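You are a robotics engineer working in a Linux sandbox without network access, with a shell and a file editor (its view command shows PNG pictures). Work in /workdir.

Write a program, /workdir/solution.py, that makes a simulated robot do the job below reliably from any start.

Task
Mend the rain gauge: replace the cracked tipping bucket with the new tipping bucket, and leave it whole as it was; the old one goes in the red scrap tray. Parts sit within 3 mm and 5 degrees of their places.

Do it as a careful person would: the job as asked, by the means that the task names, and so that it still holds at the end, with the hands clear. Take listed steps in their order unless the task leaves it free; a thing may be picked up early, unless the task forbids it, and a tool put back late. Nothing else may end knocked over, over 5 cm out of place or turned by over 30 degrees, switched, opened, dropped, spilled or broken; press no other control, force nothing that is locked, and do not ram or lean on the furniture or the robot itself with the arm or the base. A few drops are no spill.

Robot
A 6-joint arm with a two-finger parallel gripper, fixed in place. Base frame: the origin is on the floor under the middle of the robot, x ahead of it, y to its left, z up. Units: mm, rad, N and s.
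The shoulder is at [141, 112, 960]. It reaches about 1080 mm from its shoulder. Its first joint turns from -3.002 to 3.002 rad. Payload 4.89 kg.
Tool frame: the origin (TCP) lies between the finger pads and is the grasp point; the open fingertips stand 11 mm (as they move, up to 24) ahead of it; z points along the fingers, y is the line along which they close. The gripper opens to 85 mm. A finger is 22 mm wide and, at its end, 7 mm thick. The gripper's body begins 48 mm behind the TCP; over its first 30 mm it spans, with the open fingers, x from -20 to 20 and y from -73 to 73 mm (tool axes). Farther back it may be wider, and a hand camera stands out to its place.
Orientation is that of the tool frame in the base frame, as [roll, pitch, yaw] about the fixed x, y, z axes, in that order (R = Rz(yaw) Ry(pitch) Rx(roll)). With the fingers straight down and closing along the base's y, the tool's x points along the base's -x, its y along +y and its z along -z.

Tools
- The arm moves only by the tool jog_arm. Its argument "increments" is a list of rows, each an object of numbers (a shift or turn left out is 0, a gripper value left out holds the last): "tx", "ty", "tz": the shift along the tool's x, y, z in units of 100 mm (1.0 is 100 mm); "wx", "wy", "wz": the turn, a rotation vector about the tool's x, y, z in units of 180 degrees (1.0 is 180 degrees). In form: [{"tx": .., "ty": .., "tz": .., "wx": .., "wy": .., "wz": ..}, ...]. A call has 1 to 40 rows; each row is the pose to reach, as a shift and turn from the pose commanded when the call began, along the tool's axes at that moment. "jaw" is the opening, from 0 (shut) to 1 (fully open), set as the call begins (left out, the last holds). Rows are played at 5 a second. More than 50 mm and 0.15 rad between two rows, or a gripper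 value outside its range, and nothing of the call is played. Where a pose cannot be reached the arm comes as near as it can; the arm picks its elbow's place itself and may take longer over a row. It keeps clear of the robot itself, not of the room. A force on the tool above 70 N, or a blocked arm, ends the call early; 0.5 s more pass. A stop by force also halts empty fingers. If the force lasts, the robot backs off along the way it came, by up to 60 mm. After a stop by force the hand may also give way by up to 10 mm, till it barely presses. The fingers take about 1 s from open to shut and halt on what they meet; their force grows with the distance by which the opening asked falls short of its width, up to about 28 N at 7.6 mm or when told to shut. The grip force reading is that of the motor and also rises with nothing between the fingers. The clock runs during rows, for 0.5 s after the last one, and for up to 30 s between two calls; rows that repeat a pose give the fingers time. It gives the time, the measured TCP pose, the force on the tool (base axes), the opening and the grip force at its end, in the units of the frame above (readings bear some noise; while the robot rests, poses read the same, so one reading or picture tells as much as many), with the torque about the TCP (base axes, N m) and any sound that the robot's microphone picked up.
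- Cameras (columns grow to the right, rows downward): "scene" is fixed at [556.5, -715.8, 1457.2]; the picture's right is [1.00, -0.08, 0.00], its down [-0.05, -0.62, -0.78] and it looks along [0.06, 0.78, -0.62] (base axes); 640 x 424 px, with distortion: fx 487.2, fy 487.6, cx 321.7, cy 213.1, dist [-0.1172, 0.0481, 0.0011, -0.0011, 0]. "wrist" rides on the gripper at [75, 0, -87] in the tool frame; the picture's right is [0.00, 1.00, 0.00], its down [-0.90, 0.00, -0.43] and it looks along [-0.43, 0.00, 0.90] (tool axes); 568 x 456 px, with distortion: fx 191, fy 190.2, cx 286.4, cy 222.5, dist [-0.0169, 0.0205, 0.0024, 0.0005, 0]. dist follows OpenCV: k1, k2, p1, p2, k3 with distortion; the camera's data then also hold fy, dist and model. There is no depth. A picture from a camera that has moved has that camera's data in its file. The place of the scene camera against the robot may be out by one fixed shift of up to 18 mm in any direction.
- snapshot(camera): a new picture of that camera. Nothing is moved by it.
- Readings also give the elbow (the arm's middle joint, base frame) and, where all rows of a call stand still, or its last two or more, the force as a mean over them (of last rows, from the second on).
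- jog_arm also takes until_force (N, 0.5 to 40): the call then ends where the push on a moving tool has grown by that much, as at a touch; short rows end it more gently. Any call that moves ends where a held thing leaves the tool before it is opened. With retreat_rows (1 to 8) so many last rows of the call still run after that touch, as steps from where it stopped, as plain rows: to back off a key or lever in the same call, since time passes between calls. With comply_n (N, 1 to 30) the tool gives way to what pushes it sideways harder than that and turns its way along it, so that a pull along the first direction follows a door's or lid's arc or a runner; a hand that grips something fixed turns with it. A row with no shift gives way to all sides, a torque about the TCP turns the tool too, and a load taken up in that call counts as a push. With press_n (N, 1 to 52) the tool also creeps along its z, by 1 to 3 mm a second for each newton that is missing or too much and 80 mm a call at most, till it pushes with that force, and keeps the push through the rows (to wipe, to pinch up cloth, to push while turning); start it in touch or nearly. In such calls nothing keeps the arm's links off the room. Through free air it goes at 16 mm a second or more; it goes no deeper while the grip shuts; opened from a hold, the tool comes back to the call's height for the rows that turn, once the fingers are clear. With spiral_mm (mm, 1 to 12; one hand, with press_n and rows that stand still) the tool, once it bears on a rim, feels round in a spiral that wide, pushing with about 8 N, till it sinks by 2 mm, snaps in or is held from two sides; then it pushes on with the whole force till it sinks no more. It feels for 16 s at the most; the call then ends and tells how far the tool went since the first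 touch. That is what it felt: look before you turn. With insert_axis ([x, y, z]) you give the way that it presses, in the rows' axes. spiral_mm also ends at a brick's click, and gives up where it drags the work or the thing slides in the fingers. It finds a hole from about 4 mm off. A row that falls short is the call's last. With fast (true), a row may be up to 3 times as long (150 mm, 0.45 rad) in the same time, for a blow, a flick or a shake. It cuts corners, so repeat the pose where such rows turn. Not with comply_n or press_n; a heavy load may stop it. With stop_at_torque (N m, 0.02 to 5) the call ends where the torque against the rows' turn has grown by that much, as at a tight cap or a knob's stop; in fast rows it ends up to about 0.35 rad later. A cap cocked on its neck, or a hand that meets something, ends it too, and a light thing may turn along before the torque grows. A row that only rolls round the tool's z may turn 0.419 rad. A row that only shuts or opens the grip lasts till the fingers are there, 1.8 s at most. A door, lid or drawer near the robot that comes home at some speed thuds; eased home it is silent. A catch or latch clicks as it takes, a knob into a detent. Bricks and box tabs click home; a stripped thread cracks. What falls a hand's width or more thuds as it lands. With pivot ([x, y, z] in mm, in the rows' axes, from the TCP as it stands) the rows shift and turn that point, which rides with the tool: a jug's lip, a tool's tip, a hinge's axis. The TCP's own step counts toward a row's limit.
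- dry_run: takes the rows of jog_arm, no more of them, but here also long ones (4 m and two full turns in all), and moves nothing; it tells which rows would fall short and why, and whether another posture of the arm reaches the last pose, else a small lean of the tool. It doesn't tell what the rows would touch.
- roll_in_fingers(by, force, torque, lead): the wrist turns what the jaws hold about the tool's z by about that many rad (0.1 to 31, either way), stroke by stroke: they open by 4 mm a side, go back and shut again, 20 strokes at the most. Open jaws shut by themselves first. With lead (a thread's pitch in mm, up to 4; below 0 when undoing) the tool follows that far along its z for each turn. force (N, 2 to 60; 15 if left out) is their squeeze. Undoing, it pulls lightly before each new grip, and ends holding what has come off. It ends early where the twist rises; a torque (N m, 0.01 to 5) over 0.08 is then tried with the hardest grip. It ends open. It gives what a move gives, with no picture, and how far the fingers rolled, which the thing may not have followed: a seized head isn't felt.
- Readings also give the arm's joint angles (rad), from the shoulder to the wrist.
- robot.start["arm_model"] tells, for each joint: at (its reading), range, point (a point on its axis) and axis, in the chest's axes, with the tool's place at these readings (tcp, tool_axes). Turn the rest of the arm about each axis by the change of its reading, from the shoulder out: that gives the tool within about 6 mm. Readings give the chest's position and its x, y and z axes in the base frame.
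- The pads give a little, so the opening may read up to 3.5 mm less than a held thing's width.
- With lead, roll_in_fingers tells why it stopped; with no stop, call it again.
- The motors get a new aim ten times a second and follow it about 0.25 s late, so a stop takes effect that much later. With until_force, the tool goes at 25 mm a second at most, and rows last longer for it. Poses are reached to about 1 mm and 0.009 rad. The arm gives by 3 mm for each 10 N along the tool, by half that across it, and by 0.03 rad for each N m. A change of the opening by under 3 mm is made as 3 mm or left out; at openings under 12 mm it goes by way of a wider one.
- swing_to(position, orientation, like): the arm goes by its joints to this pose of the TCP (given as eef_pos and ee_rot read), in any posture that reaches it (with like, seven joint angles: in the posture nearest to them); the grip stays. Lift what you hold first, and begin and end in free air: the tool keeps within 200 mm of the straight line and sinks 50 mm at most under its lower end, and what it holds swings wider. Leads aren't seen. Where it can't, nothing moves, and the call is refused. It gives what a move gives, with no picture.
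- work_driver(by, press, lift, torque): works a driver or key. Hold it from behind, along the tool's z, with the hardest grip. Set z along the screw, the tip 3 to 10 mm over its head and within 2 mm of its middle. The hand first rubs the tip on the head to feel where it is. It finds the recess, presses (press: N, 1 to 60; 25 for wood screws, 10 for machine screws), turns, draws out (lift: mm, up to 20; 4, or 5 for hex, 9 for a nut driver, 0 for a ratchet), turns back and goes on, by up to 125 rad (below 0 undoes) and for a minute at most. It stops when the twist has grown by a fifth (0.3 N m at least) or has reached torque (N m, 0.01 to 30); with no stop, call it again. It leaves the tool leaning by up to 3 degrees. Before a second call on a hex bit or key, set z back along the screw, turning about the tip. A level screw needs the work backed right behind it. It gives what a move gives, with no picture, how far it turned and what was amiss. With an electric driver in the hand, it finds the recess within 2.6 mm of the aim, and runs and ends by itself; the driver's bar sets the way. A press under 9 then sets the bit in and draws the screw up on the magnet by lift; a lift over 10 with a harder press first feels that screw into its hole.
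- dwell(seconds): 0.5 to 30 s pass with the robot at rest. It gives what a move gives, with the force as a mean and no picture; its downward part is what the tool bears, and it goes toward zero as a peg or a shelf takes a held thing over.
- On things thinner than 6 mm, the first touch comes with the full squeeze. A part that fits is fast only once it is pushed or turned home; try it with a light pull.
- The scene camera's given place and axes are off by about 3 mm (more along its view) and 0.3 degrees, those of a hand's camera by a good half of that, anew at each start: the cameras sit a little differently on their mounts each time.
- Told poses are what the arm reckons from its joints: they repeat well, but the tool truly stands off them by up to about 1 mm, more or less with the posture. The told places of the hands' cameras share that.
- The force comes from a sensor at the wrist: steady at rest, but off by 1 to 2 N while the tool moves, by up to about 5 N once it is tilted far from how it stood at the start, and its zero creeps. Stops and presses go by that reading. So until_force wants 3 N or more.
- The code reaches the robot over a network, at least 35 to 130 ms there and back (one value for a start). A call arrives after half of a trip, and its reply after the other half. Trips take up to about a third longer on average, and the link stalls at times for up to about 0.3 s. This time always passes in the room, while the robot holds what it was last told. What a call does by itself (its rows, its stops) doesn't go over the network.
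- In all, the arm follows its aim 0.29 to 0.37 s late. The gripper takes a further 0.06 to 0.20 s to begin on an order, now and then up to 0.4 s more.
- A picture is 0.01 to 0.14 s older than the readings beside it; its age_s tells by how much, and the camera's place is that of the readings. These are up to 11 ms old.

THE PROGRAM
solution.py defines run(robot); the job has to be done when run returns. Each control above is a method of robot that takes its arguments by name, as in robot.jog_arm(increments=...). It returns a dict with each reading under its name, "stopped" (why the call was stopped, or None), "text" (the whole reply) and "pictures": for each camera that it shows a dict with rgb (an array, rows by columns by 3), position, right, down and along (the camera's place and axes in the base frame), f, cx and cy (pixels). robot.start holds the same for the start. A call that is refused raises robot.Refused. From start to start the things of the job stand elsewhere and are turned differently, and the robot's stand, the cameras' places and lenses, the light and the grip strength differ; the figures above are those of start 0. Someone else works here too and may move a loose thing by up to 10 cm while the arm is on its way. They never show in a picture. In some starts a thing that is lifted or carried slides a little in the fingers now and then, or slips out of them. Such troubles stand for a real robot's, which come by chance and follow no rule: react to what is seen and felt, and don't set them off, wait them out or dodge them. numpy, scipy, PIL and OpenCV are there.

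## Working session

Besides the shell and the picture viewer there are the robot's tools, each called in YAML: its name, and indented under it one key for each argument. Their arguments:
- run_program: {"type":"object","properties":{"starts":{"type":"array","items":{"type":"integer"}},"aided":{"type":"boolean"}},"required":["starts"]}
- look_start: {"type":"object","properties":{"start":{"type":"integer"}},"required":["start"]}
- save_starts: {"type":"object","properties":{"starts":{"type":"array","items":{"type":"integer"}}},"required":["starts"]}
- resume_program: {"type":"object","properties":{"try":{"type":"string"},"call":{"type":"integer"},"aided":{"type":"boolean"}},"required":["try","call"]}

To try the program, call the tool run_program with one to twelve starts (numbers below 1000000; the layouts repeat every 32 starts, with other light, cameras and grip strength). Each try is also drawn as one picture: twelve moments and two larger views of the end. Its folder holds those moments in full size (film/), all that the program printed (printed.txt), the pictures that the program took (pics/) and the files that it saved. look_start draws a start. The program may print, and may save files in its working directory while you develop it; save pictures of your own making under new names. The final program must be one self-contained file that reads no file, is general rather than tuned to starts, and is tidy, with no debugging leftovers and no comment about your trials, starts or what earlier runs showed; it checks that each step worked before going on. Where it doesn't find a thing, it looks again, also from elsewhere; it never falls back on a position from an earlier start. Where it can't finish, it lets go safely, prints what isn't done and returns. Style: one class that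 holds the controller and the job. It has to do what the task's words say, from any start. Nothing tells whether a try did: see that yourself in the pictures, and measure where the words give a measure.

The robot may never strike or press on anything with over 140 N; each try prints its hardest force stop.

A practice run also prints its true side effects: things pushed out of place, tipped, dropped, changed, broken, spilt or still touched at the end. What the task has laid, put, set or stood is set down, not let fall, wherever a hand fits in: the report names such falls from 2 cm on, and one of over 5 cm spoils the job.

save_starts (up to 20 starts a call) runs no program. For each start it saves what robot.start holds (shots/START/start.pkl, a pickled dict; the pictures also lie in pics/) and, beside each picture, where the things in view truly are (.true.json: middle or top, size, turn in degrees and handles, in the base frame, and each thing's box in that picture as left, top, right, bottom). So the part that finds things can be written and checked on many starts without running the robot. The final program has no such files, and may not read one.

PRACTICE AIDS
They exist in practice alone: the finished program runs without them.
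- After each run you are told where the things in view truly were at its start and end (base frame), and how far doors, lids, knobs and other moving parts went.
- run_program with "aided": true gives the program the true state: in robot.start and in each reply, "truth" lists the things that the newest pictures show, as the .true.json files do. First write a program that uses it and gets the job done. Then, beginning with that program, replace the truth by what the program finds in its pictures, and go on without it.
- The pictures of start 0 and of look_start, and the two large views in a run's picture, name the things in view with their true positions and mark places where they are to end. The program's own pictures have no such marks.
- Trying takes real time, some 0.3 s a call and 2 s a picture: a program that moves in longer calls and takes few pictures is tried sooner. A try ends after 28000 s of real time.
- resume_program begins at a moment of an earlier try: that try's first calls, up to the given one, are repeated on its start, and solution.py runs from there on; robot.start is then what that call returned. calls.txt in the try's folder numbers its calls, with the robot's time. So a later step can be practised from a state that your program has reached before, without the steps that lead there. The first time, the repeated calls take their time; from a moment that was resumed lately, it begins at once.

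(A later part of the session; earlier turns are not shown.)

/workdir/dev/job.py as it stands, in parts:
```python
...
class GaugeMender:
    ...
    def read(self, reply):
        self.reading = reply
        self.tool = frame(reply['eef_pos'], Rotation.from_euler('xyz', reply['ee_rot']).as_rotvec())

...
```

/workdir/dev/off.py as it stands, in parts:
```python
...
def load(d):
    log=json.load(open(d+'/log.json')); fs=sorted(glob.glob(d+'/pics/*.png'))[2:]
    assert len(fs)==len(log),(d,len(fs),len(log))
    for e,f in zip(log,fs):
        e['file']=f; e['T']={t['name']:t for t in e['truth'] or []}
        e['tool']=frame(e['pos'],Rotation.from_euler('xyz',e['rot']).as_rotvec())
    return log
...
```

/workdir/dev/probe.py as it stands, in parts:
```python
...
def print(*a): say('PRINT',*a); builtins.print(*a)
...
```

```bash
cd /workdir; python3 dev/audit.py 028 | cut -c1-250; python3 - <<'E'
import json,glob
for d in sorted(glob.glob('runs/0[12]*')):
    try: log=json.load(open(d+'/log.json'))
    except Exception: continue
    seq=[(i,t['tilt'],t['foot_top_z']) for i,e in enumerate(log) for t in e['truth'] or [] if t['name']=='new tipping bucket' and 775<t['centre'][2]<782]
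    if seq and max(s[1] for s in seq)>=3: print(d,[(s[0],s[1]) for s in seq][-14:],len(log))
E
```

```text
028_start231 T:768-791,t0,e0.8 T:760-802,t0,e0.7 T:754-834,t0,e0.7 F18 | !!pivot clip slipped out of the f; !!new bucket is no longer where i
028_start232 T:768-791,t0,e1.4 T:760-802,t0,e0.4 T:754-834,t0,e0.4 F22 | 
028_start233 T:767-791,t1,e1.0 T:760-802,t0,e1.0 T:754-834,t0,e0.8 F23 | 
028_start234 T:767-791,t1,e0.9 T:760-802,t0,e0.9 T:754-834,t0,e0.9 F21 | 
028_start235 T:768-791,t0,e0.2 T:760-802,t0,e0.2 T:754-834,t0,e0.2 F13 | hold? new bucket 0.68
028_start236 T:768-791,t0,e0.9 T:760-802,t0,e0.4 T:754-834,t0,e0.4 F14 | SPOT funnel cover e5 a0 t0; none scrap tray; none scrap tray; hold? new bucket 0.63
028_start237 T:767-791,t0,e0.8 T:760-802,t0,e0.8 T:754-834,t0,e0.8 F21 | 
028_start238 T:768-791,t0,e0.1 T:760-802,t0,e0.1 T:754-834,t0,e0.1 F13 | 
028_start239 T:763-796,t8,e1.3 T:760-802,t0,e0.3 T:754-834,t0,e0.3 F23 | !!pivot clip slipped out of the f
028_start240 T:768-791,t0,e0.6 T:760-802,t0,e0.6 T:754-834,t0,e0.6 F18 | hold? new bucket 0.53
028_start241 T:763-796,t8,e0.7 T:760-802,t0,e0.6 T:754-834,t0,e0.6 F20 | none new bucket; weak new bucket 0.57
028_start242 T:768-791,t0,e1.3 T:760-802,t0,e0.9 T:754-834,t0,e0.1 F17 | none new bucket; HOLD cracked bucket e1 dz4 t0.3/2.0
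runs/011_start2 [(5, 0), (6, 0), (7, 0), (8, 0), (9, 1), (10, 1), (11, 1), (12, 2), (13, 8), (14, 8), (15, 8), (16, 5), (17, 8), (18, 8)] 19
runs/012_start2 [(0, 1), (1, 1), (2, 1), (3, 1), (4, 1), (5, 1), (6, 1), (7, 1), (8, 1), (9, 2), (10, 8), (11, 8), (12, 8)] 13
runs/015_start3 [(34, 0), (35, 0), (36, 0), (37, 0), (38, 0), (39, 0), (40, 8), (41, 8), (42, 8), (43, 8), (44, 8), (45, 8), (46, 8), (47, 8)] 48
runs/017_start36 [(24, 0), (25, 0), (26, 0), (27, 0), (28, 0), (29, 0), (30, 9), (31, 9), (32, 9), (33, 9), (34, 9), (35, 9), (36, 9), (37, 9)] 38
runs/017_start43 [(26, 1), (27, 1), (28, 1), (29, 1), (30, 2), (31, 2), (32, 8), (33, 8), (34, 8), (35, 8), (36, 8), (37, 8), (38, 8), (39, 8)] 40
runs/020_start46 [(34, 37), (35, 37), (36, 37), (37, 37), (38, 37), (39, 37), (40, 37), (41, 37), (42, 37), (43, 37), (44, 37), (45, 37), (46, 37), (47, 37)] 48
runs/020_start49 [(134, 9), (135, 9), (136, 9), (137, 9), (138, 9), (139, 9), (140, 9), (141, 9), (142, 9), (143, 9), (144, 9), (145, 9), (146, 9), (147, 9)] 148
runs/020_start50 [(66, 9), (67, 9), (68, 9), (69, 6), (70, 6), (71, 9), (72, 9), (73, 9), (74, 9), (75, 9), (76, 9), (77, 9), (78, 9), (79, 9)] 80
runs/020_start52 [(44, 0), (45, 0), (46, 0), (47, 0), (48, 0), (49, 0), (50, 0), (51, 0), (52, 0), (53, 0), (54, 0), (55, 0), (56, 0), (57, 0)] 58
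runs/022_start46 [(44, 0), (45, 0), (46, 0), (47, 0), (48, 0), (49, 9), (50, 9), (51, 9), (52, 9), (53, 9), (54, 9), (55, 9), (56, 9), (57, 9)] 58
runs/022_start49 [(180, 9), (181, 9), (182, 9), (183, 9), (184, 9), (185, 9), (186, 9), (187, 9), (188, 9), (189, 9), (190, 9), (191, 9), (192, 9), (193, 9)] 194
runs/022_start56 [(52, 1), (53, 1), (54, 1), (55, 1), (56, 1), (57, 8), (58, 8), (59, 8), (60, 8), (61, 8), (62, 8), (63, 8), (64, 8), (65, 8)] 66
runs/023_start71 [(129, 3), (130, 3), (131, 3), (132, 3), (133, 3), (134, 3), (135, 3), (136, 3), (137, 3), (138, 3), (139, 3), (140, 3), (141, 3), (142, 3)] 143
runs/025_start202 [(32, 9), (33, 9), (34, 9), (35, 9), (36, 9), (37, 9), (38, 9), (39, 9), (40, 9), (41, 9), (42, 9), (43, 9), (44, 9), (45, 9)] 46
runs/025_start207 [(48, 1), (49, 1), (50, 1), (51, 1), (52, 1), (53, 8), (54, 8), (55, 8), (56, 8), (57, 8), (58, 8), (59, 8), (60, 8), (61, 8)] 62
runs/028_start231 [(54, 0), (55, 0), (56, 0), (57, 0), (58, 0), (59, 9), (60, 9), (61, 9), (62, 9), (63, 9), (64, 9), (65, 9), (66, 9), (67, 9)] 68
runs/028_start239 [(49, 8), (50, 8), (51, 8), (52, 8), (53, 8), (54, 8), (55, 8), (56, 8), (57, 8), (58, 8), (59, 8), (60, 8), (61, 8), (62, 8)] 63
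runs/028_start241 [(40, 8), (41, 8), (42, 8), (43, 8), (44, 8), (45, 8), (46, 8), (47, 8), (48, 8), (49, 8), (50, 8), (51, 8), (52, 8), (53, 8)] 54
```

```bash
cd /workdir; grep -B14 -A3 'SITS new' runs/025_start202/trace.txt | cut -c1-200; echo; grep -B8 -A6 'funnel cover is no longer' runs/026_start220/trace.txt | cut -c1-200; echo; grep 'SPOT funnel' runs/026_start219/trace.txt | cut -c1-160
```

```text
      #90 t=168.8 <822.0,-430.8,820.0 y-140.0 t0.4v> e=[-0.03 -0.44  0.47] F=[-0.1, 0.4, -0.2] w=23.9 g=38.0  
    #91 t=171.4 <822.3,-430.6,806.9 y-139.9 t0.5v> e=[ 0.27 -0.24  1.37] F=[1.1, 1.7, 2.5] w=23.9 g=37.9  
    GAP 1.4 foot [-0.14  0.35  1.37]
    #92 t=172.5 <822.4,-430.6,807.0 y-139.9 t0.4v> e=[0.1 0.  0.1] F=[0.3, 0.4, 0.9] w=23.9 g=37.7  
    let_go 768.0
      #93 t=173.9 <822.4,-430.5,806.9 y-139.9 t0.4v> e=[0.1 0.1 0. ] F=[-0.4, 0.5, 0.6] w=33.5 g=0.1  
      #94 t=175.5 <822.6,-430.6,836.6 y-139.9 t0.4v> e=[ 0.3  0.  -0.3] F=[0.2, 0.1, -0.1] w=33.5 g=0.1  
      #95 t=176.8 <822.8,-430.8,870.5 y-139.9 t0.4v> e=[ 0.41 -0.2   0.5 ] F=[-0.1, 0.3, -0.3] w=33.5 g=0.1  
      #96 t=177.8 <822.9,-430.7,870.2 y-139.9 t0.1v> e=[ 0.39 -0.04  0.05] F=[-0.2, 0.5, -0.3] w=33.5 g=0.0  
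      #97 t=179.6 <822.9,-430.8,870.3 y-139.9 t0.1v> e=[ 0.39 -0.14  0.15] F=[-0.2, 0.3, -0.2] w=84.9 g=0.1  
    sits new bucket
      #98 t=180.7 <822.9,-430.8,870.3 y-139.9 t0.1v> e=[ 0.44 -0.07  0.3 ] F=[-0.3, 0.3, -0.2] w=84.9 g=0.1  
      #99 pic 29
        fit 0.98 <822.5,-431.4,775.5 y-139.5 t5.1>
    SITS new bucket True <822.5,-430.7,776.0 y-139.7 t0.0> TRUE [822.0, -431.0, 779.0] z[762.0, 796.0] y-140.0 t9
  pick pivot clip
    find pivot clip
      #100 t=183.5 <723.7,-529.2,869.9 y-154.3 t0.1v> e=[-0.51  0.24 -0.1 ] F=[-0.6, 0.5, -0.5] w=84.9 g=0.0  

      SPOT funnel cover <325.5,494.9,738.0 y-69.7 t0.0> TRUE [326.0, 494.0, 778.0] z[738.0, 818.0] y-70.0 t0
    #132 t=236.4 <325.7,495.0,869.9 y-69.8 t0.1v> e=[ 0.02 -0.06 -0.07] F=[-0.3, 0.6, 0.6] w=73.9 g=0.1  
    #133 t=241.0 <325.5,494.5,795.5 y-69.8 t0.1v> e=[ 0.02 -0.41 -0.5 ] F=[0.0, 0.4, 0.4] w=73.9 g=0.0  
    GAP -0.5
    #134 pic 39
      fit 0.00 <125.5,294.9,738.0 y-114.7 t0.0>
      fit 0.00 <325.6,495.0,738.0 y-69.4 t0.0>
    SPOT funnel cover None TRUE [341.0, 593.0, 778.0] z[738.0, 818.0] y-72.0 t0
PRINT Trouble: the funnel cover is no longer where it was.
recover
  #135 t=242.7 <325.5,494.5,795.6 y-69.8 t0.1v> e=[ 0.01 -0.29 -0.25] F=[0.0, 0.2, 0.5] w=73.9 g=0.1  
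  #136 t=244.3 <325.4,494.8,869.8 y-69.8 t0.1v> e=[-0.09  0.01 -0.2 ] F=[-0.4, 0.4, -0.1] w=73.9 g=0.1  
  search funnel cover
    #137 t=245.8 <325.4,494.8,950.7 y-69.8 t0.1v> e=[-0.08 -0.11  0.7 ] F=[0.2, 0.2, -0.3] w=73.9 g=0.1  
    #138 t=247.2 <325.4,494.8,950.7 y-69.8 t0.1v> e=[-0.06 -0.08  0.49] F=[0.1, 0.3, -0.2] w=84.7 g=0.0  

  SPOT funnel cover <405.9,824.6,754.4 y-111.3 t0.0> TRUE [406.0, 824.0, 794.0] z[754.0, 834.0] y-111.0 t0
      SPOT funnel cover <406.1,824.2,754.4 y-111.4 t0.0> TRUE [406.0, 824.0, 794.0] z[754.0, 834.0] y-111.0 t0
    SPOT funnel cover <406.3,824.7,754.4 y-111.5 t0.0> TRUE [406.0, 824.0, 794.0] z[754.0, 834.0] y-111.0 t0
    SPOT funnel cover <307.1,645.2,738.0 y-111.5 t0.0> TRUE [307.0, 645.0, 778.0] z[738.0, 818.0] y-111.0 t0
      SPOT funnel cover <314.9,568.4,738.0 y-108.8 t0.0> TRUE [312.0, 557.0, 778.0] z[738.0, 818.0] y-109.0 t0
      SPOT funnel cover <311.3,557.1,738.0 y-108.8 t0.0> TRUE [312.0, 557.0, 778.0] z[738.0, 818.0] y-109.0 t0
    SPOT funnel cover <311.5,557.5,738.0 y-108.8 t0.0> TRUE [312.0, 557.0, 778.0] z[738.0, 818.0] y-109.0 t0
```

```bash
cd /workdir; cat > dev/tips.py <<'E'
import json,glob,re,sys
for d in sorted(g for a in sys.argv[1:] for g in glob.glob('runs/'+a+'*')):
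    try: log=json.load(open(d+'/log.json'))
    except Exception: continue
    L=open(d+'/trace.txt').read().split('\n'); out=[]; t=0; last=None; on=False
    for l in L:
        s=l.strip(); m=re.match(r'#\d+ t=([\d.]+)',s)
        if m: t=float(m[1])
        if s.startswith('let_go 768'): on=True; out=[]; t0=t; out.append('rel')
        if not on: continue
        if s.startswith('align'): out.append(f'|al@{t-t0:.0f}')
        if s.startswith('PRESSED'): out.append(f'|{s.split()[2]}@{t-t0:.0f}')
        if s.startswith('PRINT Trou'): out.append('!')
        m=re.match(r'#\d+ pic (\d+)',s)
        if m:
            T=[x for x in log[int(m[1])]['truth'] or [] if x['name']=='new tipping bucket']
            out.append(str(T[0]['tilt']) if T else '.')
    print(d[5:],' '.join(out))
E
python3 dev/tips.py 017 025 026 027 028 | cut -c1-170
```

```text
017_start32 
017_start33 
017_start34 
017_start35 
017_start36 
017_start37 
017_start38 
017_start39 
017_start40 
017_start41 
017_start42 
017_start43 
025_start202 rel 9 9 9 9 9 9 9 9 |al@36 |clip@46 9 9 9 9 9 9 9 9 |al@86 |cover@98 9
025_start203 rel 0 0 0 0 0 0 0 0 |al@39 |clip@50 0 0 0 0 0 0 0 0 |al@85 |cover@98 0
025_start204 rel 0 0 0 0 0 0 0 0 |al@33 |clip@40 0 0 0 0 ! 0 0 0 0 0 0 0 0 0 0 0 0 0 0 |al@155 |cover@170 0
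025_start205 rel 0 0 0 0 0 0 0 0 |al@39 |clip@54 0 0 0 0 0 0 0 0 |al@89 |cover@101 0
025_start206 rel 0 0 0 0 0 0 0 0 |al@37 |clip@47 0 0 0 0 0 0 0 0 |al@83 |cover@97 0
025_start207 rel 1 1 1 1 1 1 1 1 |al@45 |clip@61 8 8 8 8 8 8 8 8 |al@104 |cover@118 8
025_start208 rel 1 1 1 1 1 1 1 1 |al@36 |clip@50 1 1 1 1 1 1 1 1 |al@85 |cover@99 1
025_start209 rel 0 0 0 0 0 0 0 0 |al@40 |clip@49 0 0 0 0 0 0 0 0 |al@87 |cover@99 0
025_start210 rel 1 1 1 1 1 1 1 1 |al@34 |clip@43 1 1 1 1 1 1 1 1 |al@80 |cover@91 1
025_start211 rel 0 0 0 0 0 0 0 0 |al@37 |clip@52 0 0 0 0 0 0 0 0 |al@91 |cover@102 0
025_start212 rel 0 0 0 0 0 0 0 0 |al@35 |clip@45 0 0 0 0 0 0 0 0 |al@84 |cover@97 0
025_start213 rel 0 0 0 0 0 0 0 0 |al@38 |clip@49 0 0 0 0 0 0 0 0 |al@87 |cover@104 0
026_start214 rel 1 1 1 1 1 1 1 1 |al@36 |clip@43 1 1 1 1 1 1 1 1 |al@80 |cover@90 1
026_start215 rel 0 0 0 0 0 0 0 0 |al@36 |clip@43 0 0 0 0 0 0 0 0 |al@77 |cover@88 0
026_start216 rel 1 1 1 1 1 1 1 1 |al@36 |clip@46 1 1 1 1 1 1 1 1 |al@82 |cover@100 1
026_start217 rel 0 0 0 0 0 0 0 0 |al@37 |clip@43 0 0 0 0 0 0 0 0 |al@78 |cover@88 0
026_start218 rel 0 0 0 0 0 0 0 0 |al@39 |clip@48 0 0 0 0 0 0 0 0 |al@85 |cover@104 0
026_start219 
026_start220 rel 0 0 0 0 0 0 0 0 |al@38 |clip@48 0 0 0 ! 0 0 0 0 0 0 0 0 0 0 0 0 |al@122 |cover@131 0
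026_start221 rel 1 1 1 1 1 1 1 1 |al@35 |clip@46 1 1 1 1 1 1 1 1 |al@84 |cover@96 1
026_start222 rel 0 0 0 0 0 0 0 0 |al@38 |clip@48 0 0 0 ! 0 0 0 0 0 0 0 0 0 0 0 0 |al@124 |cover@142 1
026_start223 
026_start224 rel 0 0 0 0 0 0 0 0 |al@38 |clip@46 0 0 0 0 0 0 0 0 |al@81 |cover@92 0
026_start225 rel 0 0 0 0 0 0 0 0 |al@37 |clip@47 0 0 0 0 0 0 0 0 |al@82 |cover@95 0
027_start223 rel 0 0 0 0 0 0 0 0 |al@43 |clip@52 0 0 0 0 0 0 0 0 |al@97 |cover@111 1
027_start226 rel 1 1 1 1 1 1 1 1 |al@38 |clip@45 1 1 1 1 1 1 1 1 |al@82 |cover@94 1
027_start227 rel 0 0 0 0 0 0 0 0 |al@36 |clip@44 0 0 0 0 0 0 0 0 |al@84 |cover@98 0
027_start228 rel 0 0 0 0 0 0 0 0 |al@41 |clip@50 0 0 0 0 0 0 0 0 |al@86 |cover@104 1
027_start229 rel 0 0 0 0 0 0 0 0 |al@39 |clip@52 0 0 0 0 0 0 0 0 |al@88 |cover@104 1
027_start230 rel 0 0 0 0 0 0 0 0 |al@35 |clip@42 0 0 0 0 0 0 0 0 |al@79 |cover@93 0
028_start231 rel 0 0 0 0 0 0 0 0 |al@39 |clip@51 9 9 9 9 9 9 9 9 |al@86 |cover@98 9
028_start232 rel 0 0 0 0 0 0 0 0 |al@35 |clip@44 0 0 0 0 0 0 0 0 |al@85 |cover@103 0
028_start233 rel 1 1 1 1 1 1 1 1 |al@36 |clip@51 1 1 1 1 1 1 1 1 |al@85 |cover@100 1
028_start234 rel 1 1 1 1 1 1 1 1 |al@38 |clip@50 1 1 1 1 1 1 1 1 |al@93 |cover@112 1
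028_start235 rel 0 0 0 0 0 0 0 0 |al@39 |clip@48 0 0 0 0 0 0 0 0 |al@83 |cover@93 0
028_start236 rel 0 0 0 0 0 0 0 0 |al@36 |clip@47 0 0 0 0 0 0 0 0 |al@87 |cover@100 0
028_start237 rel 0 0 0 0 0 0 0 0 |al@38 |clip@48 1 1 1 1 1 1 1 1 |al@80 |cover@91 1
028_start238 rel 0 0 0 0 0 0 0 0 |al@38 |clip@48 0 0 0 0 0 0 0 0 |al@85 |cover@97 0
028_start239 rel 8 8 8 8 ! 8 8 8 8 8 8 8 8 8 8 8 8 8 8 8 8 8 8 8 8 |al@243 |clip@254 8 8 8 8 8 8 8 8 |al@298 |cover@311 8
028_start240 rel 0 0 0 0 0 0 0 0 |al@38 |clip@46 1 1 1 1 1 1 1 1 |al@81 |cover@93 1
028_start241 rel 8 8 8 8 8 8 8 8 |al@35 |clip@44 8 8 8 8 8 8 8 8 |al@82 |cover@98 8
028_start242 rel 0 0 0 0 0 0 0 0 |al@33 |clip@39 1 1 1 1 1 1 1 1 |al@76 |cover@90 1
```

```bash
cd /workdir && wc -l dev/*.py && cat dev/build.sh && ls runs | tail -30
```

```text
   142 dev/aided_body.py
    27 dev/audit.py
    67 dev/coarse.py
    18 dev/crowd.py
    32 dev/data.py
    30 dev/drop.py
    28 dev/e1.py
    39 dev/e2.py
    36 dev/e3.py
    39 dev/e4.py
    16 dev/e5.py
    17 dev/exam.py
   114 dev/fit.py
   675 dev/job.py
   471 dev/job_v1.py
   594 dev/job_v2.py
   618 dev/job_v3.py
   642 dev/job_v4.py
   656 dev/job_v5.py
    45 dev/lib.py
    18 dev/mont.py
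    59 dev/off.py
   211 dev/old_solution.py
    60 dev/probe.py
  1158 dev/solution_v6_final.py
    19 dev/sum.py
    18 dev/tips.py
    11 dev/tr.py
   499 dev/vision.py
   364 dev/vision_v1.py
   435 dev/vision_v2.py
   488 dev/vision_v3.py
   494 dev/vision_v4.py
   498 dev/vision_v5.py
  8638 total
cd /workdir; cat dev/vision.py dev/job.py $([ "$1" = final ] || echo dev/probe.py) $2 > solution.py; python3 -m py_compile solution.py && wc -l solution.py
026_start214
026_start215
026_start216
026_start217
026_start218
026_start219
026_start220
026_start221
026_start222
026_start223
026_start224
026_start225
027_start223
027_start226
027_start227
027_start228
027_start229
027_start230
028_start231
028_start232
028_start233
028_start234
028_start235
028_start236
028_start237
028_start238
028_start239
028_start240
028_start241
028_start242
```

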